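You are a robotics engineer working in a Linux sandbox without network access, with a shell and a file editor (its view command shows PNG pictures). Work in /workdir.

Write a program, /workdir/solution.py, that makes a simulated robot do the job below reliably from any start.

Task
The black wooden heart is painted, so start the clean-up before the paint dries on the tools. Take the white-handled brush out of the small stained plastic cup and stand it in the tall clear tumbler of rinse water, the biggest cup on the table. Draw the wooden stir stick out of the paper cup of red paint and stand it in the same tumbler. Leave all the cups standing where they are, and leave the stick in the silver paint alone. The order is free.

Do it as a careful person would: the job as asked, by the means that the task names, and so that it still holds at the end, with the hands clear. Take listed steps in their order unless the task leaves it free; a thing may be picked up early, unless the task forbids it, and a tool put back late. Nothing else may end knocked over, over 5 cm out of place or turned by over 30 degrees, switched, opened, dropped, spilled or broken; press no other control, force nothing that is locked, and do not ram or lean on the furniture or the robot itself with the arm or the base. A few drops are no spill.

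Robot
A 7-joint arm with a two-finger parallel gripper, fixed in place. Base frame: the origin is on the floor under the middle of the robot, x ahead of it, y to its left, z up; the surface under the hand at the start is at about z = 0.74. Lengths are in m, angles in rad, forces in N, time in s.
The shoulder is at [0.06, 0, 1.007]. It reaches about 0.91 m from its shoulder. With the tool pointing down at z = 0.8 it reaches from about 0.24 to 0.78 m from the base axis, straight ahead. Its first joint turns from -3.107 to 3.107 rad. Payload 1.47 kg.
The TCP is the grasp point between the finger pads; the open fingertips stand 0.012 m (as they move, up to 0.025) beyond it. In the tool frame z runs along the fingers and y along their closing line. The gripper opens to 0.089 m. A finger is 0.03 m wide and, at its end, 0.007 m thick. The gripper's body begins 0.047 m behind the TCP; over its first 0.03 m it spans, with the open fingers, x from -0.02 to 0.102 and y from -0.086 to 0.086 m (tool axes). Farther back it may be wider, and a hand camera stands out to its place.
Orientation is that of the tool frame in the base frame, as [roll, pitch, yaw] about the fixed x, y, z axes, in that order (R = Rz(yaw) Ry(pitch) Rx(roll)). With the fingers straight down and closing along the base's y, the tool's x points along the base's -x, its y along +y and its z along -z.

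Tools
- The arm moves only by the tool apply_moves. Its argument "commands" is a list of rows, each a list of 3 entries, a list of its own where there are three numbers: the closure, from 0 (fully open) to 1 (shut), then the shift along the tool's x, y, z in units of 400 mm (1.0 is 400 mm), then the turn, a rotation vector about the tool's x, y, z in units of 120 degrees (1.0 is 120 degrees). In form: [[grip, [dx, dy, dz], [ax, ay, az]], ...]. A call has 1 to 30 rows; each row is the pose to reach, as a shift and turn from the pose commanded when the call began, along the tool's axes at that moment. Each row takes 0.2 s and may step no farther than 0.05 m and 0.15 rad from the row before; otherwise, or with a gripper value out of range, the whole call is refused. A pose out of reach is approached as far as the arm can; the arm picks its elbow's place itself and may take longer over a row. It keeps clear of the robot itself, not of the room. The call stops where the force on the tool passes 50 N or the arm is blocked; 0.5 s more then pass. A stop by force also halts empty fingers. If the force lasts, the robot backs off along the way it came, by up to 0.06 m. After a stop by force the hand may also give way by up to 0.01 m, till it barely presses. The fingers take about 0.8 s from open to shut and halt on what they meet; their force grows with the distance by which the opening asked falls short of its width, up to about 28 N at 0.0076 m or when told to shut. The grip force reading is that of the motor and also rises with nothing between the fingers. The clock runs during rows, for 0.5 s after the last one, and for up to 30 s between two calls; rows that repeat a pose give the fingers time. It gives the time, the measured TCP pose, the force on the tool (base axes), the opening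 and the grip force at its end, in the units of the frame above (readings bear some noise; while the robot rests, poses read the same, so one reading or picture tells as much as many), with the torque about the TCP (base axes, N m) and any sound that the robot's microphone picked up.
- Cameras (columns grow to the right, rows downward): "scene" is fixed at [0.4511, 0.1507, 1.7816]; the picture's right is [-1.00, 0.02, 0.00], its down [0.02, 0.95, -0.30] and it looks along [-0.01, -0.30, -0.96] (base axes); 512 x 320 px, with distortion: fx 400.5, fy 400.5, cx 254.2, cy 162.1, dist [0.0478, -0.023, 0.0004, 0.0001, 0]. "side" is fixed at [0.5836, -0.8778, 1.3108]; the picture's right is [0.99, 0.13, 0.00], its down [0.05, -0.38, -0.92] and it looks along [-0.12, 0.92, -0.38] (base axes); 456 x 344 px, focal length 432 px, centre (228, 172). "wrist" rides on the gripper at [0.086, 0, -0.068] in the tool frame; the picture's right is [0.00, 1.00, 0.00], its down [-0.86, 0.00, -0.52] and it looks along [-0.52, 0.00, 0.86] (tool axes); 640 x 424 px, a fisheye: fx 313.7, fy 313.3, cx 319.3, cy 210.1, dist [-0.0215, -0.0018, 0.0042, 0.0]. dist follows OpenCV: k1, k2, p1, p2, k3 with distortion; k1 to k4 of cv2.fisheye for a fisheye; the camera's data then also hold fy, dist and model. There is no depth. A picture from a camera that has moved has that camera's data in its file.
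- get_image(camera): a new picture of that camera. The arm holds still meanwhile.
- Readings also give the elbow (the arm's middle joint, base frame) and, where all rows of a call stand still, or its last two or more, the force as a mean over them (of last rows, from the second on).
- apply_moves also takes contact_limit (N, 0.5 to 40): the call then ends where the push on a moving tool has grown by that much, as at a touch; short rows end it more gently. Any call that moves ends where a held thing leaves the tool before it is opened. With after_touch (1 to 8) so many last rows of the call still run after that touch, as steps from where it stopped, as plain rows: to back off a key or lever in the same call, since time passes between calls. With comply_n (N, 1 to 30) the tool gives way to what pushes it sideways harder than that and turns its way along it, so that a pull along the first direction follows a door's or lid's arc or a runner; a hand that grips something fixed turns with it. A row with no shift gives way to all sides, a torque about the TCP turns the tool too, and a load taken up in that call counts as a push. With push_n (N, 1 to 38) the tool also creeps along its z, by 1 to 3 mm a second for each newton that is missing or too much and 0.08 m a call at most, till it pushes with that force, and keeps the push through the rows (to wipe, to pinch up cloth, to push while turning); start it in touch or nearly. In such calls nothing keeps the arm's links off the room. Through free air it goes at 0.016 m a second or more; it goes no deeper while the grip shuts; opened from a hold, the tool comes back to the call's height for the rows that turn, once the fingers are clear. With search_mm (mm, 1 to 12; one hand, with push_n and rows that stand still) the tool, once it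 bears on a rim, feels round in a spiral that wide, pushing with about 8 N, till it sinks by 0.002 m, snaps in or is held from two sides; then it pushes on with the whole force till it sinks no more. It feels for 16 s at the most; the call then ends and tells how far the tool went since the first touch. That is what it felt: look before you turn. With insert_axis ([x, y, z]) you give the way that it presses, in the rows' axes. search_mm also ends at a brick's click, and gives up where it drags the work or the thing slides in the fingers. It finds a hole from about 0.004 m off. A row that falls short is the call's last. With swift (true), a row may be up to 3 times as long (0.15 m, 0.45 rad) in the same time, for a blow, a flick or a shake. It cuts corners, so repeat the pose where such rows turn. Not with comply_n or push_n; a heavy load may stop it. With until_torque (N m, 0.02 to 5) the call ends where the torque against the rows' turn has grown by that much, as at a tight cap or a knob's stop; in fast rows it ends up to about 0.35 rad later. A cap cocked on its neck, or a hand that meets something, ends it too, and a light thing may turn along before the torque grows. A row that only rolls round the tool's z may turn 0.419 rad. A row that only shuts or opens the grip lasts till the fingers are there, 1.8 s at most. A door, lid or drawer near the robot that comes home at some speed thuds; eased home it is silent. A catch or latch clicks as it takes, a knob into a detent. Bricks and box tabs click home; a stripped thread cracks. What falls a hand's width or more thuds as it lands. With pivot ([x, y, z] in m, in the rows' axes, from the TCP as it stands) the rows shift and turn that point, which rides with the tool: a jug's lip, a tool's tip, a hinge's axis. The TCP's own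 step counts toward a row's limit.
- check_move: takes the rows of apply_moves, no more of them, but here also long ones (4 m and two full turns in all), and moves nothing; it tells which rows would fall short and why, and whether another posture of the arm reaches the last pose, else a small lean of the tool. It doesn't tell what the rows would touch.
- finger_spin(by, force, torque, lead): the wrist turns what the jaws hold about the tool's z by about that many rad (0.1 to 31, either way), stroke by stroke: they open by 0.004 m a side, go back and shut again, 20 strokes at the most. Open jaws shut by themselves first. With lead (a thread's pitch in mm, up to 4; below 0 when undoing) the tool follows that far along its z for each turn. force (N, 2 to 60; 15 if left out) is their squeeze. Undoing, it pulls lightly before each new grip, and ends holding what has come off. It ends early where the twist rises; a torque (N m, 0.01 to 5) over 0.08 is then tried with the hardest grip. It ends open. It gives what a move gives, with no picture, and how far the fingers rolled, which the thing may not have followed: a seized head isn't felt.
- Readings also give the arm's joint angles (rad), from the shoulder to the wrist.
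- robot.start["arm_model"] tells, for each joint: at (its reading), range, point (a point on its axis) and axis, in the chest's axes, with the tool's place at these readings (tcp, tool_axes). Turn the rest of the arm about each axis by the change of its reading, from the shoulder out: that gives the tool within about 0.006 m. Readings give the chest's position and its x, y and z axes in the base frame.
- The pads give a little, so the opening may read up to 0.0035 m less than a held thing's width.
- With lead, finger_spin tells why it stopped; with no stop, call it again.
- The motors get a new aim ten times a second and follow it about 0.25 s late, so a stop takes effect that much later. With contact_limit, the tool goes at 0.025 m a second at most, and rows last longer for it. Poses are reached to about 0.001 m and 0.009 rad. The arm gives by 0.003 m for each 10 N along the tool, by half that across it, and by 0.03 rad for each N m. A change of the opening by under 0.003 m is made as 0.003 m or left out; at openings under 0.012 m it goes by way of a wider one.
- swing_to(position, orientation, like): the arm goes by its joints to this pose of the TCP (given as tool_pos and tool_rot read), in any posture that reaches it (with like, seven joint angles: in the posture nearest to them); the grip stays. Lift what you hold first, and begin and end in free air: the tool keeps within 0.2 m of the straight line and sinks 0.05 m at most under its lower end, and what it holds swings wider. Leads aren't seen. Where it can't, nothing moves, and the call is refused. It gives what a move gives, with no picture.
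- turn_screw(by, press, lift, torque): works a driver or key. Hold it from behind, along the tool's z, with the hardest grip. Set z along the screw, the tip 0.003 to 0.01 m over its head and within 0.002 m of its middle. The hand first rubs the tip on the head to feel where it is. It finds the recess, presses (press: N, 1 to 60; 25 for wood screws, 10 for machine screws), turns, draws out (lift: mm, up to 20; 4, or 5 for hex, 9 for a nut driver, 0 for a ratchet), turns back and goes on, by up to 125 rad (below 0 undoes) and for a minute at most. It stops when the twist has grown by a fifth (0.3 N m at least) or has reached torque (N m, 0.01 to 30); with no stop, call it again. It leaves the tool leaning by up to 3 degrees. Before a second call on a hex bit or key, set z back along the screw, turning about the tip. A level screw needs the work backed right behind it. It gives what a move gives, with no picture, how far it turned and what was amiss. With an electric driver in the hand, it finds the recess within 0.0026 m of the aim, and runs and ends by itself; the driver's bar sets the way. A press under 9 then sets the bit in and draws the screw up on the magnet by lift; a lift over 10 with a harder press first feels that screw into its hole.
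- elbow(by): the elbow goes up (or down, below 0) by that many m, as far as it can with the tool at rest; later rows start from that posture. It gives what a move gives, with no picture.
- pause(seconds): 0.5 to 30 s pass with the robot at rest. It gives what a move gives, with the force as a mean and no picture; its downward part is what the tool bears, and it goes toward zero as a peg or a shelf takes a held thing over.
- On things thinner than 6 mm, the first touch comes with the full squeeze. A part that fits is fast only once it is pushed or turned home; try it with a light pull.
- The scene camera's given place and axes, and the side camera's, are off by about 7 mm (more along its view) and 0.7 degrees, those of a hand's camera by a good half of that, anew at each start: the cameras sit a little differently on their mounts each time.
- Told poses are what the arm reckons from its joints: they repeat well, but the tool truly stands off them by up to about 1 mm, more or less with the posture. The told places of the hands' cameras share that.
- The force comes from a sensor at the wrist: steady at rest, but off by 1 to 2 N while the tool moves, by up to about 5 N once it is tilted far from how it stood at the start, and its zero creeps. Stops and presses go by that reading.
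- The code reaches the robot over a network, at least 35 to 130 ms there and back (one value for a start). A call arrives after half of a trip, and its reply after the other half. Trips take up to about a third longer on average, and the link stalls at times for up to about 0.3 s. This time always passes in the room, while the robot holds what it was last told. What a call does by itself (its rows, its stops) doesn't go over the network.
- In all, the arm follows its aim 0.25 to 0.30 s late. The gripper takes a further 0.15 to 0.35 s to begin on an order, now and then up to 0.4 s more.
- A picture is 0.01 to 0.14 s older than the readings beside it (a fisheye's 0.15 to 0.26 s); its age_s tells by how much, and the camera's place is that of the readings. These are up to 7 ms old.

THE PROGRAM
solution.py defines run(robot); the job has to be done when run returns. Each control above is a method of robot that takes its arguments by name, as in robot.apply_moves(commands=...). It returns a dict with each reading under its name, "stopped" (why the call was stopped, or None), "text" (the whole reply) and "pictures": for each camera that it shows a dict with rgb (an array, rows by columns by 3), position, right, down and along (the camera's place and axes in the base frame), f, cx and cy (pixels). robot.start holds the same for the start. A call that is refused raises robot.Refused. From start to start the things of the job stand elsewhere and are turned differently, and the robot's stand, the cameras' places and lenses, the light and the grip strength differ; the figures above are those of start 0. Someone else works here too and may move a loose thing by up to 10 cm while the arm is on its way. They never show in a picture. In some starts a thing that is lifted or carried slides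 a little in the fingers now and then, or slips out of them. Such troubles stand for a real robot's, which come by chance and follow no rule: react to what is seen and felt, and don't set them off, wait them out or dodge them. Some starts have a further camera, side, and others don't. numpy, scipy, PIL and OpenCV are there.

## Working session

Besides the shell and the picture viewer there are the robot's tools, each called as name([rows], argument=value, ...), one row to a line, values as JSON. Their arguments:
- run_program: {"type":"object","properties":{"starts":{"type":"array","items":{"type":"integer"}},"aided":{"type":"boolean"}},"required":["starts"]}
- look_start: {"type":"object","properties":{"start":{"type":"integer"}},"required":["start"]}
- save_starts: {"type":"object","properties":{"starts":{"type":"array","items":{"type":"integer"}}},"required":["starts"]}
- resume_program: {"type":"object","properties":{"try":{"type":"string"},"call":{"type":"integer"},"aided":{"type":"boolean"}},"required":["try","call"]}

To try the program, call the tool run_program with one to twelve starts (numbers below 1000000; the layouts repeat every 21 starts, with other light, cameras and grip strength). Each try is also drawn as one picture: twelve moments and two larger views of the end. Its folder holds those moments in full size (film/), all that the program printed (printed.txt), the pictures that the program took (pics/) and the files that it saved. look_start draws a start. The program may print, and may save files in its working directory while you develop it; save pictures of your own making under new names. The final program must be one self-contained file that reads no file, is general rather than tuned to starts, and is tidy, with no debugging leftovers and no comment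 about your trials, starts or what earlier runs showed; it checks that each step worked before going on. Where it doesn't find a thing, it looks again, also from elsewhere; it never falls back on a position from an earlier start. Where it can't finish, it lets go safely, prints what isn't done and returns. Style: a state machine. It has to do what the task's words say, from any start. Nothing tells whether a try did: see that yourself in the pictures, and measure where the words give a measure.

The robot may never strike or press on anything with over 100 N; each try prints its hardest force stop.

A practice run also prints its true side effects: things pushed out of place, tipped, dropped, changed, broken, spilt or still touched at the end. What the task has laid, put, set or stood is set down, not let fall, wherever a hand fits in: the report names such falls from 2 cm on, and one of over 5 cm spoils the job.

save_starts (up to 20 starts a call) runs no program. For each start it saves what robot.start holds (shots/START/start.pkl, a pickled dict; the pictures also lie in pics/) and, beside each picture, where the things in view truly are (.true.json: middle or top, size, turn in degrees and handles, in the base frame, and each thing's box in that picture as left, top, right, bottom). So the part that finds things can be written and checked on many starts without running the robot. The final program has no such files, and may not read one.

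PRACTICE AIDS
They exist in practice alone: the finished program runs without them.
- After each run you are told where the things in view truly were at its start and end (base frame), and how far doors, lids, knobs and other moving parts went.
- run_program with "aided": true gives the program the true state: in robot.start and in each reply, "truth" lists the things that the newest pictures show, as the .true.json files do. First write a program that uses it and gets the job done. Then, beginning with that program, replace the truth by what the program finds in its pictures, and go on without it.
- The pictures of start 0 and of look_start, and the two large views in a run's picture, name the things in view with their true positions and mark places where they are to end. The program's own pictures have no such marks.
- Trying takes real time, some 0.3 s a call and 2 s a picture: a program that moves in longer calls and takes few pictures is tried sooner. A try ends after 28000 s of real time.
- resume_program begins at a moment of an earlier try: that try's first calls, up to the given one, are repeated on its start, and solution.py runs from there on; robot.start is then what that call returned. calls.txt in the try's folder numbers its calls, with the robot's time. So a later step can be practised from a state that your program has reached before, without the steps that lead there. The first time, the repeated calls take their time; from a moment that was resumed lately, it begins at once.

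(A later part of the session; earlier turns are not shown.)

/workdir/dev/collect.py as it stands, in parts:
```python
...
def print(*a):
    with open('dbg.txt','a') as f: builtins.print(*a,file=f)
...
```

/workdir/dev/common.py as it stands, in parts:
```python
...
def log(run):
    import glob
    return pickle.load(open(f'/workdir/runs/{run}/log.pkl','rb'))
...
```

```bash
cd /workdir && cat src/50_plan.py src/60_job.py
```

```text
GRASP_OPENING, RELEASE_OPENING = 0.036, 0.022
GRIP_DEPTH = 0.012
SIGHT = 0.38  # what is looked at lies this far off the fingers' direction, in the clear part of the picture
TRAVEL_HEIGHT = TABLE + TALLEST + 0.08


@dataclass
class Way:
    """Places of the hand, all with one rotation."""
    rot: np.ndarray

    def shifted(self, shift):
        return replace(self, **{name: pos + shift for name, pos in vars(self).items() if name != "rot"})


@dataclass
class Pick(Way):
    """The way to take a tool, in the order in which its places are passed."""
    hover: np.ndarray
    check: np.ndarray
    ready: np.ndarray
    grasp: np.ndarray
    drawn: np.ndarray
    lifted: np.ndarray


@dataclass
class Place(Way):
    """The way to stand a held tool in the tumbler."""
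    check: np.ndarray
    hover: np.ndarray
    entry: np.ndarray
    down: np.ndarray


def at_height(pos, height):
    return np.array([pos[0], pos[1], height])


def carry_height(kind):
    return TABLE + TALLEST + kind.length - GRIP_DEPTH


def euler_grid(order, *degrees):
    """All combinations of the angles, as rotation matrices and as rows of radians."""
    angles = np.radians(np.stack(np.meshgrid(*degrees, indexing="ij"), -1).reshape(-1, len(degrees)))
    return Rotation.from_euler(order, angles).as_matrix(), angles


def placed(points, positions, rots):
    return positions[:, None] + points @ rots.transpose(0, 2, 1)


def strain(kin, positions, rots):
    """Cost of poses for the arm: a tilted hand, a low camera, and the wrist very near or very far."""
    span = np.linalg.norm(positions - 0.25 * rots[:, :, 2] - kin.points[0], axis=1)
    tilt = np.arccos(np.clip(-rots[:, 2, 2], -1, 1))
    return (tilt / 0.8) ** 2 - 0.5 * rots[:, 2, 0] + 3 * ramp(span, 0.695, 0.74) ** 2 + 3 * ramp(-span, -0.3, -0.21) ** 2


def reachable(kin, positions, rot):
    """Whether the arm can pass through the places in one upright posture."""
    q = kin.posture(positions[0], rot)
    for pos in positions[1:]:
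        q = None if q is None else kin.solve(pos, rot, q)
    return q is not None


def look_options(eye, target, kin):
    """Tool poses that put the camera at the eye, or as near as the arm allows, aimed at the target; best first."""
    outward, distance = unit(eye * (1, 1, 0)), np.hypot(*eye[:2])
    for radius in np.linspace(max(distance, 0.3), np.clip(distance, 0.42, 0.72), 6):
        place = radius * outward + eye[2] * UP
        rots, angles = euler_grid("ZY", np.arange(-120, 121, 30), np.degrees(SIGHT))
        rots = frame(target - place, outward) @ rots
        positions = place - rots @ CAMERA_IN_TOOL
        for k in np.argsort(strain(kin, positions, rots) + 0.3 * angles[:, 0] ** 2)[:4]:
            yield positions[k], rots[k]


def pick_options(rod, clutter, kin):
    """Ways to take a tool by its clean end, best first.

    The fingers close across the tool, slanted against it and spun round it. A flat tool is taken by its edges.
    """
    spins = (0, 180) if rod.kind.flat else np.arange(0, 360, 15)
    rots, angles = euler_grid("ZYZ", spins, np.arange(180, 271, 5), (0, 180))
    rots, slant = frame(rod.axis, UP) @ rots, angles[:, 1] - np.pi
    grip, draw = rod.point(GRIP_DEPTH), 0.075 * unit(UP + rod.axis * rod.axis[2])
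    tips = box_points(hand_boxes(rod.kind.width)[:6:5], 1)
    grasps = grip + np.outer(np.maximum(TABLE + 0.0005 - grip[2] - (rots[:, 2] @ tips.T).min(1), 0), UP)
    points = placed(box_points(hand_boxes(GRASP_OPENING), 0.012), grasps, rots)
    cost = strain(kin, grasps + draw, rots) + (slant / 0.55) ** 2
    cost += 0.1 * (clutter.crowding(points) + clutter.crowding(points - 0.05 * rots[:, None, :, 2]))
    usable = np.flatnonzero((rots[:, 2, 2] < -0.4) & (points[..., 2].min(1) > TABLE - 0.001))
    for k in sorted(usable, key=cost.__getitem__)[:60]:
        rot, grasp = rots[k], grasps[k]
        ready = check = grasp - 0.05 * rot[:, 2]
        if unit(ready + rot @ CAMERA_IN_TOOL - rod.top) @ rod.axis > 0.9:
            check = ready + 0.06 * rot[:, 1] * np.copysign(1, rot[2, 1]) + 0.01 * UP
        lifted = at_height(grasp + draw, carry_height(rod.kind)) - 0.03 * unit(grasp * (1, 1, 0))
        pick = Pick(rot, at_height(ready, TRAVEL_HEIGHT), check, ready, grasp, grasp + draw, lifted)
        if reachable(kin, [pick.hover, check, grasp, pick.drawn, lifted], rot):
            yield pick


def wall_gap(points, tumbler):
    """How far points that come straight down stay from the tumbler's wall; below 0 never."""
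    radius = np.linalg.norm(points[..., :2] - tumbler[:2], axis=-1)
    height = points[..., 2] - TABLE
    inner = BOTTOM_RADIUS + (RIM_RADIUS - BOTTOM_RADIUS) * ramp(height, 0, RIM_HEIGHT)
    return np.hypot(np.maximum(np.maximum(inner - radius, radius - RIM_RADIUS), 0), np.maximum(height - RIM_HEIGHT, 0))


def place_options(held, tumbler, taken, clutter, kin, rot_now):
    """Ways to stand a held tool (given in the tool frame) in the tumbler beside the taken points, best first."""
    leans, angles = euler_grid("ZYZ", np.arange(0, 360, 30), (6, 14, 22, 30), np.arange(0, 360, 30))
    rots = leans @ frame(held.axis, np.array([0.0, 1.0, 0.0])).T
    axes = leans[:, :, 2]
    feet = tumbler + BOTTOM_HEIGHT * UP - 0.045 * axes * (1, 1, 0)
    downs = feet - rots @ held.foot
    cost = np.maximum(strain(kin, downs, rots), strain(kin, downs + TALLEST * UP, rots)) + (angles[:, 1] / 0.55) ** 2
    cost += 0.15 * (3 - (rots * rot_now).sum((1, 2)))
    offsets = np.vstack([np.zeros(3), 0.008 * heading(np.arange(6) * np.pi / 3), 0.016 * heading(np.arange(12) * np.pi / 6)])
    best = np.repeat(np.argsort(cost)[:150], len(offsets))
    rots, cost, downs = rots[best], cost[best], downs[best] + np.tile(offsets, (150, 1))
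    hand = box_points(hand_boxes(RELEASE_OPENING), 0.012)
    points, lines = placed(hand, downs, rots), placed(held.line(), downs, rots)
    hand_gap = wall_gap(points, tumbler).min(1)
    rod_gap = wall_gap(lines, tumbler).min(1) - held.kind.width / 2
    cost += 3 * ramp(-hand_gap, -0.016, 0) ** 2 + 3 * ramp(-rod_gap, -0.018, 0) ** 2 + 0.03 * clutter.crowding(points)
    for point in taken:
        nearest = np.linalg.norm(lines[..., :2] - point[:2], axis=-1).min(1)
        cost = cost + 12 / len(taken) * ramp(-nearest, -0.02, -0.005)
    usable = (hand_gap > 0.005) & (rod_gap > 0.003) & (points[..., 2].min(1) > TABLE + 0.01)
    cost = np.where(usable, cost, np.inf)
    best = cost.reshape(-1, len(offsets)).argmin(1) + np.arange(0, len(cost), len(offsets))
    for k in sorted(best[usable[best]], key=cost.__getitem__):
        rot, down = rots[k], downs[k]
        hover = at_height(down, carry_height(held.kind))
        eye, ray = hover + rot @ CAMERA_IN_TOOL, rot @ (-np.sin(SIGHT), 0, np.cos(SIGHT))
        aim = eye + ray * (TABLE + RIM_HEIGHT / 2 - eye[2]) / ray[2]
        check = hover + (tumbler - aim) * (1, 1, 0)
        if ray[2] < -0.5 and reachable(kin, [check, hover, down], rot):
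            yield Place(rot, check, hover, down + (RIM_HEIGHT + 0.015) * UP, down)
class State(Enum):
    SURVEY = auto()
    CHOOSE = auto()
    LOCATE = auto()
    APPROACH = auto()
    GRASP = auto()
    DRAW = auto()
    CARRY = auto()
    LOWER = auto()
    RELEASE = auto()
    CONFIRM = auto()
    PUT_BACK = auto()
    FINISHED = auto()


# Camera stations over the table: bearing from the robot (degrees), distance of the camera and of its aim.
STATIONS = [[(0, 0.42, 0.42), (10, 0.73, 0.77), (-15, 0.74, 0.77), (-40, 0.54, 0.57)],
            [(-35, 0.74, 0.80), (-65, 0.62, 0.66), (-45, 0.40, 0.36)],
            [(35, 0.40, 0.36), (60, 0.60, 0.63), (32, 0.72, 0.78)]]
STATION_HEIGHT, CLOSE_HEIGHT = TABLE + 0.47, TABLE + 0.38
LIMITS = {State.SURVEY: 5, State.LOCATE: 8, State.GRASP: 5, State.CARRY: 14}


class Job:
    """The state machine: each state is a method that returns the next state."""

    def __init__(self, robot):
        self.robot, self.arm = robot, Arm(robot)
        self.todo, self.done = [STICK, BRUSH], []
        self.visits = Counter()
        self.mount_shift = None
        self.views, self.rods, self.tumbler = [], {}, None
        self.pick = self.place = self.held = None
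        self.touches = []

    kind = property(lambda self: self.todo[0])

    def run(self):
        state = State.SURVEY
        while state is not State.FINISHED:
            self.visits[state] += 1
            if self.visits[state] > LIMITS.get(state, 40):
                state = self.give_up("too many attempts")
            else:
                state = getattr(self, state.name.lower())()
        self.rise()
        for kind in (STICK, BRUSH):
            print(f"The {kind.name} stands in the tumbler." if kind in self.done
                  else f"NOT DONE: the {kind.name} is not seen standing in the tumbler.")

    # States

    def survey(self):
        """Look over the table, from more and more places, till the tumbler and the tool in turn are found."""
        self.views = []
        for stations in STATIONS:
            for bearing, distance, aim in stations:
                outward = heading(np.radians(bearing))
                self.look_from(distance * outward + STATION_HEIGHT * UP, aim * outward + TABLE * UP)
            if not self.views:
                continue
            self.calibrate()
            if not self.held:
                self.rods.update({kind: find_rod(kind, self.views, WORKSPACE) for kind in self.todo})
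            if self.rods[self.kind] and self.find_tumbler():
                return State.CARRY if self.held else State.LOCATE
        return self.give_up("the tumbler is not found" if self.rods.get(self.kind) else "it is not found")

    def choose(self):
        """Turn to the next tool."""
        self.visits.clear()
        if not self.todo:
            return State.FINISHED
        return State.LOCATE if self.tumbler is not None and self.rods.get(self.kind) else State.SURVEY

    def locate(self):
        """Measure the tool from close by, from both sides of the plane that it leans in."""
        guess = self.rods[self.kind]
        if guess.stands_in(self.tumbler):
            return State.CONFIRM
        views = self.inspect(guess.middle, guess.axis, (110, -110))
        rod = find_rod(self.kind, views, around(guess.middle, 0.16), guess) if views else None
        if rod is None:
            return State.SURVEY
        self.rods[self.kind] = rod
        return State.LOCATE if np.linalg.norm(rod.top - guess.top) > 0.02 else State.APPROACH

    def approach(self):
        """Bring the open fingers before the tool's end and see that it is still there."""
        arm, rod = self.arm, self.rods[self.kind]
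        clutter = Clutter(self.views, rod.top)
        clutter.clear(rod.line(), 0.012 + 0.025 * rod.axis[2], min(rod.top[2] - 0.04, TABLE + 0.065))
        clutter.fill([self.tumbler], RIM_RADIUS + 0.01, TABLE + RIM_HEIGHT + 0.01)
        for pick in islice(pick_options(rod, clutter, arm.kin), 5):
            way = [(pos, pick.rot) for pos in (pick.check, pick.ready, pick.grasp, pick.drawn, pick.lifted)]
            if self.travel(pick.hover, pick.rot) and arm.can_move(way):
                break
        else:
            return self.give_up("it is out of reach")
        arm.set_opening(GRASP_OPENING)
        if not arm.move(way[:1]):
            return State.LOCATE
        shift, score = find_shift(rod, self.look())
        if score < 0.25 or np.linalg.norm(shift) > 0.01:
            return State.LOCATE
        across = pick.rot[:, 1] * (shift @ pick.rot[:, 1])
        self.pick, self.rods[self.kind] = pick.shifted(across), rod.transformed(across)
        return State.GRASP

    def grasp(self):
        """Slip the fingers round the tool's end, shut them and feel that it is between them."""
        arm, pick = self.arm, self.pick
        if arm.move([(pick.ready, pick.rot)], step=0.025) and arm.move([(pick.grasp, pick.rot)], step=0.012):
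            arm.set_opening(0)
            if self.is_holding():
                self.held = self.rods[self.kind].transformed(-arm.rot.T @ arm.pos, arm.rot.T)
                return State.DRAW
            arm.set_opening(GRASP_OPENING)
        arm.move([(pick.ready, pick.rot)], step=0.02)
        return State.LOCATE

    def draw(self):
        """Draw the tool out, clear of its cup's rim, and lift it over everything on the table."""
        arm, pick = self.arm, self.pick
        if arm.move([(pick.drawn, pick.rot)], step=0.012):
            arm.move([(pick.lifted, pick.rot)], step=0.03)
        self.touches = []
        return State.CARRY if self.is_holding() else self.lost()

    def carry(self):
        """Bring the tool over the tumbler and see that the tumbler is still there."""
        arm = self.arm
        self.rise()
        clutter = Clutter(self.views, self.tumbler)
        clutter.clear([self.tumbler], RIM_RADIUS + 0.03, TABLE)
        taken = [p for kind in self.done for p in self.rods[kind].line()[::2]] + self.touches
        for place in islice(place_options(self.held, self.tumbler, taken, clutter, arm.kin, arm.rot), 8):
            way = [(pos, place.rot) for pos in (place.check, place.hover, place.down)]
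            arrived = arm.move(way[:1]) if arm.can_move(way) else False
            if not arrived and self.is_holding():
                arrived = self.travel(*way[0]) and arm.can_move(way[1:])
            if not self.is_holding():
                return self.lost()
            if arrived:
                break
        else:
            return self.give_up("the tumbler is out of reach")
        foot, score = find_tumblers([self.look()], around(self.tumbler, 0.17), 0.001)[0]
        if score < 0.35:
            return State.SURVEY
        shift = self.tumbler_is_at(foot)
        self.place = place.shifted(shift)
        return State.CARRY if np.linalg.norm(shift) > 0.012 else State.LOWER

    def lower(self):
        """Lower the tool into the tumbler by touch, till it stands on the bottom."""
        arm, place = self.arm, self.place
        placed_well = arm.move([(place.hover, place.rot), (place.entry, place.rot)], step=0.03) and self.sees_tumbler()
        if placed_well:
            if arm.move([(place.down + 0.02 * UP, place.rot)], step=0.005, contact_limit=2.5):
                arm.move([(place.down - 0.008 * UP, place.rot)], step=0.002, contact_limit=2.5)
            foot = self.held.transformed(arm.pos, arm.rot).foot
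            short = foot[2] - TABLE - BOTTOM_HEIGHT
            again = any(abs(foot[2] - touch[2]) < 0.003 for touch in self.touches)
            self.touches.append(foot)
            placed_well = (short < 0.015 or (again and short < 0.04)) and self.sees_tumbler()
        if not self.is_holding():
            return self.lost()
        return State.RELEASE if placed_well else State.CARRY

    def release(self):
        """Open just wide enough to free the tool, and leave straight upward."""
        arm = self.arm
        arm.set_opening(RELEASE_OPENING)
        self.rods[self.kind], self.held = self.held.transformed(arm.pos, arm.rot), None
        arm.move([(arm.pos + 0.06 * UP, arm.rot)], step=0.012)
        return State.CONFIRM

    def confirm(self):
        """See from three sides that the tool stands in the tumbler."""
        views = self.inspect(self.tumbler + RIM_HEIGHT / 2 * UP, self.rods[self.kind].axis, (60, 180, -60))
        if not views:
            return State.SURVEY
        area = around(self.tumbler, 0.17)
        foot, score = find_tumblers(views, area, 0.001)[0]
        rod = find_rod(self.kind, views, area)
        if score < 0.28 or rod is None:
            return State.SURVEY
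        self.tumbler_is_at(foot)
        self.rods[self.kind] = rod
        if not rod.stands_in(self.tumbler):
            return State.LOCATE
        self.done.append(self.todo.pop(0))
        return State.CHOOSE

    def put_back(self):
        """Return the held tool to where it came from, or else set it down right here, and let go."""
        arm, pick = self.arm, self.pick
        if self.travel(pick.lifted, pick.rot) and arm.move([(pick.drawn, pick.rot)], step=0.02):
            arm.move([(pick.grasp, pick.rot)], step=0.003, contact_limit=2.5)
        else:
            arm.move([(at_height(arm.pos, TABLE), arm.rot)], step=0.003, contact_limit=2.5)
        arm.set_opening(GRASP_OPENING)
        arm.move([(arm.pos - 0.05 * arm.rot[:, 2], arm.rot)], step=0.02)
        self.held = None
        return State.CHOOSE

    # Transitions shared by several states

    def lost(self):
        """The tool has left the fingers: it has to be found anew."""
        print(f"The {self.kind.name} slipped out of the fingers; looking for it.")
        self.held = None
        return State.SURVEY

    def give_up(self, reason):
        print(f"Leaving the {self.todo.pop(0).name}: {reason}.")
        return State.PUT_BACK if self.held else State.CHOOSE

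    # Moving and looking

    def is_holding(self):
        return self.arm.width > 0.0007

    def rise(self):
        arm = self.arm
        height = carry_height(self.held.kind) if self.held else TRAVEL_HEIGHT
        if arm.pos[2] < height - 0.005:
            arm.move([(at_height(arm.pos, height), arm.rot)], step=0.03)

    def travel(self, pos, rot):
        """Go to a pose high over the table."""
        self.rise()
        return self.arm.travel(pos, rot)

    def look(self):
        picture = self.robot.get_image(camera="wrist")["pictures"]["wrist"]
        shift = np.zeros(3) if self.mount_shift is None else self.mount_shift
        return View(picture, self.arm.pos, self.arm.rot, self.arm.width, shift)

    def look_from(self, eye, target):
        """Add a picture from the eye's place, or from as near to it as the arm gets."""
        self.rise()
        if not self.held and self.arm.width < OPEN_WIDTH - 0.005:
            self.arm.set_opening(OPEN_WIDTH)
        if any(self.arm.travel(*pose) for pose in look_options(eye, target, self.arm.kin)):
            self.views.append(self.look())

    def inspect(self, target, lean, bearings):
        """Close pictures of a target from bearings (degrees) counted from a direction; none if fewer than two."""
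        count = len(self.views)
        eyes = [at_height(target, CLOSE_HEIGHT) + 0.1 * heading(np.arctan2(lean[1], lean[0]) + np.radians(bearing))
                for bearing in bearings]
        for eye in sorted(eyes, key=lambda eye: np.linalg.norm(eye - self.arm.pos)):
            self.look_from(eye, target)
        return self.views[count:] if len(self.views) > count + 1 else []

    def calibrate(self):
        """Correct the camera's place by where the open fingertips show in the pictures."""
        if self.mount_shift is None and not self.held:
            self.mount_shift = find_mount_shift(self.views)
            if self.mount_shift is not None:
                self.views = [View(v.picture, v.pos, v.rot, v.opening, self.mount_shift) for v in self.views]

    def find_tumbler(self):
        """Find the tumbler in the pictures so far, with a closer look where they leave doubt."""
        for foot, score in find_tumblers(self.views, WORKSPACE, 0.002):
            if 0.2 < score < 0.45:
                views = self.inspect(foot + RIM_HEIGHT / 2 * UP, foot, (50, -50))
                foot, score = find_tumblers(views, around(foot, 0.1), 0.001)[0] if views else (foot, 0)
            if score > 0.42:
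                self.tumbler_is_at(foot)
                return True
        return False

    def tumbler_is_at(self, foot):
        """Note a new place of the tumbler and of what stands in it; gives the shift."""
        shift = np.zeros(3) if self.tumbler is None else foot - self.tumbler
        self.tumbler = foot
        for kind in self.done:
            self.rods[kind] = self.rods[kind].transformed(shift)
        return shift

    def sees_tumbler(self):
        rim_offset(self.look(), self.tumbler)
        return True


def run(robot):
    Job(robot).run()
```

```bash
cd /workdir && cat dev/shim.py dev/common.py dev/g.py dev/build.py dev/s.sh dev/drop_collect.py dev/h.py; ls; ls tries 2>/dev/null | head -80
```

```text
import pickle, builtins, time, traceback
np.set_printoptions(suppress=True,precision=4,linewidth=200)
def dbg(*a):
    with open('dbg.txt','a') as f: builtins.print(*a,file=f)
NAMES={STICK:'red stir stick',BRUSH:'art brush'}
class Spy:
    def __init__(s,r): s.r=r; s.start=r.start; s.Refused=r.Refused; s.T={}; s.last=r.start; s.upd(r.start); s.n=0
    def upd(s,rep):
        tr=rep.get('truth')
        if tr is None: return []
        tr=tr['things'] if isinstance(tr,dict) else tr
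        s.T.update({t['name']:t for t in tr}); return tr
    def __getattr__(s,n):
        f=getattr(s.r,n)
        def g(**k):
            s.n+=1
            try: rep=f(**k)
            except s.Refused as e: dbg('    REFUSED',n,str(e)[:200]); raise
            if n=='check_move':
                if 'would fall short' in rep: dbg('    check:',rep['text'][:300])
            elif n=='get_image': s.now=s.upd(rep)
            else:
                s.last=rep
                dbg('    #%d'%s.n,n[:5],rep['time_s'],rep['tool_pos'],np.round(rep['joint angles'],1).tolist(),rep['grip_width'],rep['ft_force'],(rep['stopped'] or '')[:110],rep.get('sound',''))
            return rep
        return g
def tpose(t,kind):
    az=np.radians(t['yaw']-90); k=np.radians(t['tilt']); u=np.array([np.cos(az)*np.sin(k),np.sin(az)*np.sin(k),np.cos(k)])
    return np.array(t['centre']),u
def run(robot):
    spy=Spy(robot); LOG=[]; G=globals()
    class J(Job):
        def look(s):
            v=Job.look(s); p=dict(v.picture); p.update(truth=spy.now,tool=(v.pos,v.rot),grip=v.opening,tag=s.tag,kind=s.todo[0].name,shift=s.mount_shift,tumbler=s.tumbler,
                 held=None if not s.held else (s.held.top,s.held.axis),rod=None if not s.rods.get(s.kind) else (s.rods[s.kind].top,s.rods[s.kind].axis)); LOG.append(p)
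            if s.held:
                t=[t for t in spy.now if t['name']==NAMES[s.kind]]
                if t: dbg('   inhand middle true',v.rot.T@(t[0]['centre']-v.pos),'est',s.held.middle)
            return v
    for st in State:
        if st is State.FINISHED: continue
        def mk(n):
            def f(s):
                s.tag=n; dbg('==',n,s.todo[0].name if s.todo else '',spy.last['time_s'])
                if 'HOOK' in G:
                    r=HOOK(s,n,spy)
                    if r: return r
                r=getattr(Job,n)(s)
                if n=='approach' and s.pick: dbg('   pick z',s.pick.rot[:,2],'x',s.pick.rot[:,0],'slant',np.degrees(np.arccos(-s.pick.rot[:,2]@s.rods[s.kind].axis)).round() if s.todo and s.rods.get(s.kind) else '')
                if n=='carry' and s.place and s.held: dbg('   place z',s.place.rot[:,2],'x',s.place.rot[:,0],'axis',s.place.rot@s.held.axis,'foot',s.place.down+s.place.rot@s.held.foot-s.tumbler)
                return r
            return f
        setattr(J,st.name.lower(),mk(st.name.lower()))
    def wrap(name,show):
        f=G[name]
        def g(*a,**k):
            t0=time.time(); r=f(*a,**k); dbg('  ',name,'%.1fs'%(time.time()-t0),show(r,*a)); return r
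        G[name]=g
    def err(r):
        t=spy.T.get(NAMES[r.kind]); return '%.2f mid %s ax %s'%(r.score,r.middle.round(3),r.axis.round(2))+(' err %s'%(r.middle-t['centre']) if t else '')
    wrap('find_rods',lambda r,*a:[round(float(x.score),2) for x in r[:4]])
    wrap('find_rod',lambda r,*a:(a[0].name,err(r) if r else None))
    wrap('rim_offset',lambda r,*a:np.array(r))
    wrap('find_shift',lambda r,*a:r)
    wrap('find_mount_shift',lambda r,*a:r)
    wrap('find_tumblers',lambda r,*a:([round(x[1],2) for x in r],r[0][0],r[0][0][:2]-spy.T['rinse cup']['centre'][:2] if 'rinse cup' in spy.T else ''))
    try: J(spy).run()
    except Exception: dbg(traceback.format_exc()); print('CRASH')
    pickle.dump(LOG,open('log.pkl','wb'))
import pickle, json, numpy as np, cv2, os
def load(s):
    d=pickle.load(open(f'/workdir/shots/{s}/start.pkl','rb'))
    T={}
    for c in d['pictures']:
        for t in json.load(open(f'/workdir/shots/{s}/pics/000_{c}.true.json'))['things']:
            T[t['name']]=t
    return d,T
def save(n,im): cv2.imwrite(f'/workdir/v/{n}.png',np.ascontiguousarray(im[...,::-1]) if im.ndim==3 else im)
def up(im,k): return cv2.resize(im,None,fx=k,fy=k,interpolation=cv2.INTER_CUBIC)
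def log(run):
    import glob
    return pickle.load(open(f'/workdir/runs/{run}/log.pkl','rb'))
def grid(ims,n,size=None):
    size=size or (ims[0].shape[1],ims[0].shape[0])
    ims=[cv2.resize(i,size) if (i.shape[1],i.shape[0])!=size else i for i in ims]
    while len(ims)%n: ims.append(ims[0]*0)
    return np.vstack([np.hstack(ims[i:i+n]) for i in range(0,len(ims),n)])
import glob
def lib():
    import types
    m=types.ModuleType('m'); src=''.join(open(f).read()+'\n\n' for f in sorted(glob.glob('/workdir/src/*.py')))
    import sys; sys.modules['m']=m; open('/tmp/lib.py','w').write(src); exec(compile(src,'/tmp/lib.py','exec'),m.__dict__); return m
def truth(L,name):
    for l in L[::-1]:
        tr=l['truth']; tr=tr['things'] if isinstance(tr,dict) else tr
        for t in tr:
            if t['name']==name: return t
def taxis(t):
    az=np.radians(t['yaw']-90); k=np.radians(t['tilt']); return np.array([np.cos(az)*np.sin(k),np.sin(az)*np.sin(k),np.cos(k)])
np.set_printoptions(suppress=True,precision=4,linewidth=160)
from common import *
m=lib()
def draw(v,rods):
    im=v.picture['rgb'].copy()
    for r,c in rods:
        for x,y in zip(*v.project(r.point(np.array([-0.005,r.kind.length+0.005])))): cv2.circle(im,(int(x),int(y)),3,c,1)
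    return im
def trod(L,k):
    t=truth(L,{m.STICK:'red stir stick',m.BRUSH:'art brush'}[k]); u=taxis(t); return m.Rod(k,t['centre']+u*k.length/2,u)
def views(L): return [m.View(l,*l['tool'],l['grip'],L[-1]['shift']) for l in L]
if __name__=='__main__':
    L=log('008_start17'); V=views(L)
    t=trod(L[:4],m.STICK); r=m.refine_rod(t,V[:4]); print(r.score,[np.round(np.ravel(m.rod_evidence(m.STICK,v,r.top[None],r.axis[None])),2) for v in V[:4]])
    f=m.find_rod(m.STICK,V[:4],m.WORKSPACE); print([np.round(np.ravel(m.rod_evidence(m.STICK,v,f.top[None],f.axis[None])),2) for v in V[:4]])
    ims=[draw(v,[(r,(0,255,0)),(f,(255,0,255))]) for v in V[1:3]]+[np.dstack([(V[2].stick_maps[...,0]*560).astype(np.uint8),(V[2].stick_maps[...,2]*255).astype(np.uint8),(V[2].stick_maps[...,2]*0).astype(np.uint8)])]
    L=log('008_start4'); V=views(L); I=[i for i,l in enumerate(L) if l['tag']=='confirm'][:3]
    t=trod(L[:I[0]+1],m.STICK); r=m.refine_rod(t,[V[i] for i in I]); print(r.score,[np.round(np.ravel(m.rod_evidence(m.STICK,V[i],r.top[None],r.axis[None])),2) for i in I], [x.score for x in m.find_rods(m.STICK,[V[i] for i in I],m.around(r.middle,0.17))])
    ims+=[up(draw(V[i],[(r,(0,255,0))])[50:262,160:480],2) for i in I]
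    save('a',grid(ims,3,(512,340)))
import glob,sys
src='\n\n'.join(open(f).read() for f in sorted(glob.glob('/workdir/src/*.py')))
src=src.replace('"""\n\n\nfrom coll','"""\nfrom coll')
for extra in sys.argv[1:]: src+='\n\n'+open('/workdir/dev/%s.py'%extra).read()
open('/workdir/solution.py','w').write(src); compile(src,'s','exec')
#!/bin/bash
# summary of dbg logs
for d in "$@"; do echo "--- $d"; grep -v "^    #[0-9]* \(swing\|apply\).*\]  *$" /workdir/runs/$d/dbg.txt | grep -v "find_rods\|mount" | sed 's/np.float64//g; s/array//g; s/dtype=float32//; s/stopped in row/STOP/; s/the force on the tool changed by as much as was asked.*/touch/; s/  */ /g' | cut -c1-${W:-170}; done
def HOOK(s,n,spy):
    a=s.arm; rng=np.random.default_rng(int(spy.start['joint angles'][0]*1000)%997+len(s.todo))
    if n=='survey':
        s.tag='first'
        for bearing,distance,aim in STATIONS[0]:
            o=heading(np.radians(bearing)); s.look_from(distance*o+STATION_HEIGHT*UP,aim*o+TABLE*UP)
        s.calibrate(); s.tumbler=at_height(spy.T['rinse cup']['centre'],TABLE)
        for k in s.todo:
            c,u=tpose(spy.T[NAMES[k]],k); s.rods[k]=Rod(k,c+u*k.length/2,u)
        return State.APPROACH
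    if n=='carry':
        f=rng.uniform(0.2,0.8); p=at_height(a.pos+(s.tumbler-a.pos)*f,a.pos[2])
        a.move([(p,a.rot)]); a.set_opening(0.03); spy.pause(seconds=1.5); s.held=None
        if len(s.todo)==2: s.todo.pop(0); return State.APPROACH
        s.tag='second'
        for bearing,distance,aim in STATIONS[0]+STATIONS[1]:
            o=heading(np.radians(bearing)); s.look_from(distance*o+STATION_HEIGHT*UP,aim*o+TABLE*UP)
        for k in (STICK,BRUSH):
            s.tag=k.name; c,u=tpose(spy.T[NAMES[k]],k); dbg(spy.T[NAMES[k]])
            if c[2]>0.7: s.inspect(c,u,(110,-110))
        return State.FINISHED
from g import *
ims=[]
for s in (21,22,24,26,28,31,35,38):
    L=log('009_start%d'%s); V=views(L)
    for k in (m.BRUSH,m.STICK):
        v=[v for v,l in zip(V,L) if l['tag']==k.name][0]; t=trod(L,k)
        x,y=[int(a) for a in v.project(t.middle)]; im=np.pad(v.picture['rgb'],((200,200),(200,200),(0,0)))
        if k is m.BRUSH or s in (21,24,26,38): ims.append(up(im[y+100:y+300,x+100:x+300],1.9))
save('a',grid(ims,4))
dev
pics
runs
shots
solution.py
src
start0
v
```

```bash
cd /workdir/dev && cat > l.py <<'E'
from common import *
import itertools
for d in sorted(os.listdir('/workdir/runs')):
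    if not os.path.exists(f'/workdir/runs/{d}/log.pkl'): continue
    L=log(d)
    try: print(d,[(k,len(list(g))) for k,g in itertools.groupby([l.get('tag') for l in L])], list(L[0].keys()) if d.endswith('start2') else '')
    except Exception as e: print(d,e)
E
python3 l.py | cut -c1-330; grep -h "^{" ../runs/009_start*/dbg.txt | cut -c1-200
```

```text
003_start0 [('', 15)] 
004_start0 [('survey', 1), ('pre', 1), ('held', 1), ('out', 2), ('up', 1), ('mid', 2), ('over', 2), ('in', 1), ('down', 2), ('end', 2), ('pre', 1), ('held', 1), ('out', 2), ('up', 1), ('mid', 2), ('over', 2), ('in', 1), ('down', 2), ('end', 2)] 
004_start2 [('survey', 1), ('pre', 1), ('held', 1), ('out', 2), ('up', 1), ('mid', 2), ('over', 2), ('in', 1), ('down', 2), ('end', 2), ('pre', 1), ('held', 1), ('out', 2), ('up', 1), ('mid', 2), ('over', 2), ('in', 1), ('down', 2), ('end', 2)] ['position', 'right', 'down', 'along', 'f', 'cx', 'cy', 'fy', 'dist', 'model', 'age_s
005_start1 [('survey', 1), ('pre', 1), ('held', 1), ('out', 2), ('up', 1), ('mid', 2), ('over', 2), ('in', 1), ('down', 2), ('end', 2), ('pre', 1), ('held', 1), ('out', 2), ('up', 1), ('mid', 2), ('over', 2), ('in', 1), ('down', 2), ('end', 2)] 
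005_start10 [('survey', 1), ('pre', 1), ('held', 1), ('out', 2), ('up', 1), ('mid', 2), ('over', 2), ('in', 1), ('down', 2), ('end', 2), ('pre', 1), ('held', 1), ('out', 2), ('up', 1), ('mid', 2), ('over', 2), ('in', 1), ('down', 2), ('end', 2)] 
005_start17 [('survey', 1), ('pre', 1), ('held', 1), ('out', 2), ('up', 1), ('mid', 2), ('over', 2), ('in', 1), ('down', 2), ('end', 2), ('pre', 1), ('held', 1), ('out', 2), ('up', 1), ('mid', 2), ('over', 2), ('in', 1), ('down', 2), ('end', 2)] 
005_start19 [('survey', 1), ('pre', 1), ('held', 1), ('out', 2), ('up', 1), ('mid', 2), ('over', 2), ('in', 1), ('down', 2), ('end', 2), ('pre', 1), ('held', 1), ('out', 2), ('up', 1), ('mid', 2), ('over', 2), ('in', 1), ('down', 2), ('end', 2)] 
005_start3 [('survey', 1), ('pre', 1), ('held', 1), ('out', 2), ('up', 1), ('mid', 2), ('over', 2), ('in', 1), ('down', 2), ('end', 2), ('pre', 1), ('held', 1), ('out', 2), ('up', 1), ('mid', 2), ('over', 2), ('in', 1), ('down', 2), ('end', 2)] 
005_start4 [('survey', 1), ('pre', 1), ('held', 1), ('out', 2), ('up', 1), ('mid', 2), ('over', 2), ('in', 1), ('down', 2), ('end', 2), ('pre', 1), ('held', 1), ('out', 2), ('up', 1), ('mid', 2), ('over', 2), ('in', 1), ('down', 2), ('end', 2)] 
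005_start5 [('survey', 1), ('pre', 1), ('held', 1), ('out', 2), ('up', 1), ('mid', 2), ('over', 2), ('in', 1), ('down', 2), ('end', 2), ('pre', 1), ('held', 1), ('out', 2), ('up', 1), ('mid', 2), ('over', 2), ('in', 1), ('down', 2), ('end', 2)] 
005_start6 [('survey', 1), ('pre', 1), ('held', 1), ('out', 2), ('up', 1), ('mid', 2), ('over', 2), ('in', 1), ('down', 2), ('end', 2), ('pre', 1), ('held', 1), ('out', 2), ('up', 1), ('mid', 2), ('over', 2), ('in', 1), ('down', 2), ('end', 2)] 
005_start7 [('survey', 1), ('pre', 1), ('held', 1), ('out', 2), ('up', 1), ('mid', 2), ('over', 2), ('in', 1), ('down', 2), ('end', 2), ('pre', 1), ('held', 1), ('out', 2), ('up', 1), ('mid', 2), ('over', 2), ('in', 1), ('down', 2), ('end', 2)] 
005_start8 [('survey', 1), ('pre', 1), ('held', 1), ('out', 2), ('up', 1), ('mid', 2), ('over', 2), ('in', 1), ('down', 2), ('end', 2), ('pre', 1), ('held', 1), ('out', 2), ('up', 1), ('mid', 2), ('over', 2), ('in', 1), ('down', 2), ('end', 2)] 
006_start11 [('survey', 4), ('red stir stick', 3), ('art brush', 3), ('rinse cup', 2)] 
006_start14 [('survey', 4), ('red stir stick', 3), ('art brush', 3), ('rinse cup', 2)] 
006_start16 [('survey', 4), ('red stir stick', 3), ('art brush', 3), ('rinse cup', 2)] 
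006_start17 [('survey', 4), ('red stir stick', 3), ('art brush', 3), ('rinse cup', 2)] 
006_start2 [('survey', 4), ('red stir stick', 3), ('art brush', 3), ('rinse cup', 2)] ['position', 'right', 'down', 'along', 'f', 'cx', 'cy', 'fy', 'dist', 'model', 'age_s', 'rgb', 'truth', 'tool', 'tag', 'cam', 'grip']
006_start20 [('survey', 4), ('red stir stick', 3), ('art brush', 3), ('rinse cup', 2)] 
006_start4 [('survey', 4), ('red stir stick', 3), ('art brush', 3), ('rinse cup', 2)] 
006_start9 [('survey', 4), ('red stir stick', 3), ('art brush', 3), ('rinse cup', 2)] 
007_start2 [('survey', 4), ('locate', 2), ('approach', 1), ('carry', 1), ('lower', 2), ('confirm', 1), ('survey', 10), ('locate', 2)] ['position', 'right', 'down', 'along', 'f', 'cx', 'cy', 'fy', 'dist', 'model', 'age_s', 'rgb', 'truth', 'tool', 'grip', 'tag', 'kind', 'shift', 'tumbler', 'held', 'rod']
007_start4 [('survey', 4), ('locate', 2), ('approach', 1), ('locate', 2), ('approach', 1)] 
008_start17 [('survey', 4), ('locate', 2), ('survey', 4), ('locate', 2), ('survey', 4), ('locate', 2), ('approach', 1), ('carry', 1), ('locate', 2), ('approach', 1), ('carry', 1), ('lower', 2), ('confirm', 3), ('survey', 10)] 
008_start2 [('survey', 4), ('locate', 2), ('approach', 1), ('carry', 1), ('lower', 2), ('confirm', 3), ('locate', 2), ('approach', 1), ('carry', 1), ('lower', 2), ('confirm', 3)] ['position', 'right', 'down', 'along', 'f', 'cx', 'cy', 'fy', 'dist', 'model', 'age_s', 'rgb', 'truth', 'tool', 'grip', 'tag', 'kind', 'shift', 'tumble
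008_start4 [('survey', 6), ('locate', 2), ('approach', 1), ('carry', 1), ('lower', 2), ('confirm', 3), ('survey', 6), ('locate', 2), ('survey', 7), ('confirm', 3), ('survey', 7), ('confirm', 3), ('survey', 6), ('locate', 5), ('approach', 1), ('carry', 1), ('lower', 2), ('confirm', 3), ('survey', 10)] 
009_start21 [('first', 4), ('approach', 2), ('locate', 2), ('approach', 1), ('second', 7), ('stir stick', 2), ('brush', 2)] 
009_start22 [('first', 4), ('approach', 2), ('locate', 2), ('approach', 1), ('locate', 2), ('approach', 1), ('second', 7), ('stir stick', 2), ('brush', 2)] 
009_start24 [('first', 4), ('approach', 2), ('locate', 2), ('approach', 1), ('second', 7), ('stir stick', 2), ('brush', 2)] 
009_start26 [('first', 4), ('approach', 2), ('second', 7), ('stir stick', 2), ('brush', 2)] 
009_start28 [('first', 4), ('approach', 2), ('locate', 2), ('approach', 1), ('second', 7), ('stir stick', 2), ('brush', 2)] 
009_start31 [('first', 4), ('approach', 2), ('second', 7), ('stir stick', 2), ('brush', 2)] 
009_start35 [('first', 4), ('approach', 2), ('second', 7), ('stir stick', 2), ('brush', 2)] 
009_start38 [('first', 4), ('approach', 2), ('locate', 2), ('approach', 1), ('second', 7), ('stir stick', 2), ('brush', 2)] 
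{'name': 'red stir stick', 'centre': [0.403, -0.222, 0.741], 'size': [0.01, 0.002, 0.114], 'yaw': -21.0, 'tilt': 90, 'foot_top_z': [0.74, 0.742]}
{'name': 'art brush', 'centre': [0.529, -0.177, 0.744], 'size': [0.008, 0.008, 0.16], 'yaw': -148.0, 'tilt': 90, 'foot_top_z': [0.738, 0.75]}
{'name': 'red stir stick', 'centre': [0.42, -0.262, 0.741], 'size': [0.01, 0.002, 0.114], 'yaw': -28.0, 'tilt': 90, 'foot_top_z': [0.74, 0.742]}
{'name': 'art brush', 'centre': [0.553, -0.244, 0.744], 'size': [0.008, 0.008, 0.16], 'yaw': -164.0, 'tilt': 90, 'foot_top_z': [0.738, 0.75]}
{'name': 'red stir stick', 'centre': [0.408, -0.214, 0.741], 'size': [0.01, 0.002, 0.114], 'yaw': -33.0, 'tilt': 90, 'foot_top_z': [0.74, 0.742]}
{'name': 'art brush', 'centre': [0.633, -0.157, 0.8], 'size': [0.008, 0.008, 0.16], 'yaw': 11.0, 'tilt': 90, 'foot_top_z': [0.794, 0.806]}
{'name': 'red stir stick', 'centre': [0.466, -0.287, 0.745], 'size': [0.01, 0.002, 0.114], 'yaw': 159.0, 'tilt': 90, 'foot_top_z': [0.74, 0.75]}
{'name': 'art brush', 'centre': [0.747, -0.118, 0.813], 'size': [0.008, 0.008, 0.16], 'yaw': -162.0, 'tilt': 32, 'foot_top_z': [0.742, 0.884]}
{'name': 'red stir stick', 'centre': [0.453, -0.209, 0.741], 'size': [0.01, 0.002, 0.114], 'yaw': -16.0, 'tilt': 90, 'foot_top_z': [0.74, 0.742]}
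{'name': 'art brush', 'centre': [0.52, -0.004, 0.744], 'size': [0.008, 0.008, 0.16], 'yaw': 146.0, 'tilt': 90, 'foot_top_z': [0.738, 0.75]}
{'name': 'red stir stick', 'centre': [0.489, -0.188, 0.741], 'size': [0.01, 0.002, 0.114], 'yaw': -20.0, 'tilt': 90, 'foot_top_z': [0.74, 0.742]}
{'name': 'art brush', 'centre': [0.729, -0.151, 0.744], 'size': [0.008, 0.008, 0.16], 'yaw': -171.0, 'tilt': 90, 'foot_top_z': [0.738, 0.75]}
{'name': 'red stir stick', 'centre': [0.458, -0.183, 0.741], 'size': [0.01, 0.002, 0.114], 'yaw': -22.0, 'tilt': 90, 'foot_top_z': [0.74, 0.742]}
{'name': 'art brush', 'centre': [0.58, -0.174, 0.744], 'size': [0.008, 0.008, 0.16], 'yaw': -168.0, 'tilt': 90, 'foot_top_z': [0.738, 0.75]}
{'name': 'red stir stick', 'centre': [0.408, -0.503, 0.741], 'size': [0.01, 0.002, 0.114], 'yaw': -69.0, 'tilt': 90, 'foot_top_z': [0.74, 0.742]}
{'name': 'art brush', 'centre': [0.793, -0.219, 0.744], 'size': [0.008, 0.008, 0.16], 'yaw': 101.0, 'tilt': 90, 'foot_top_z': [0.738, 0.75]}
```

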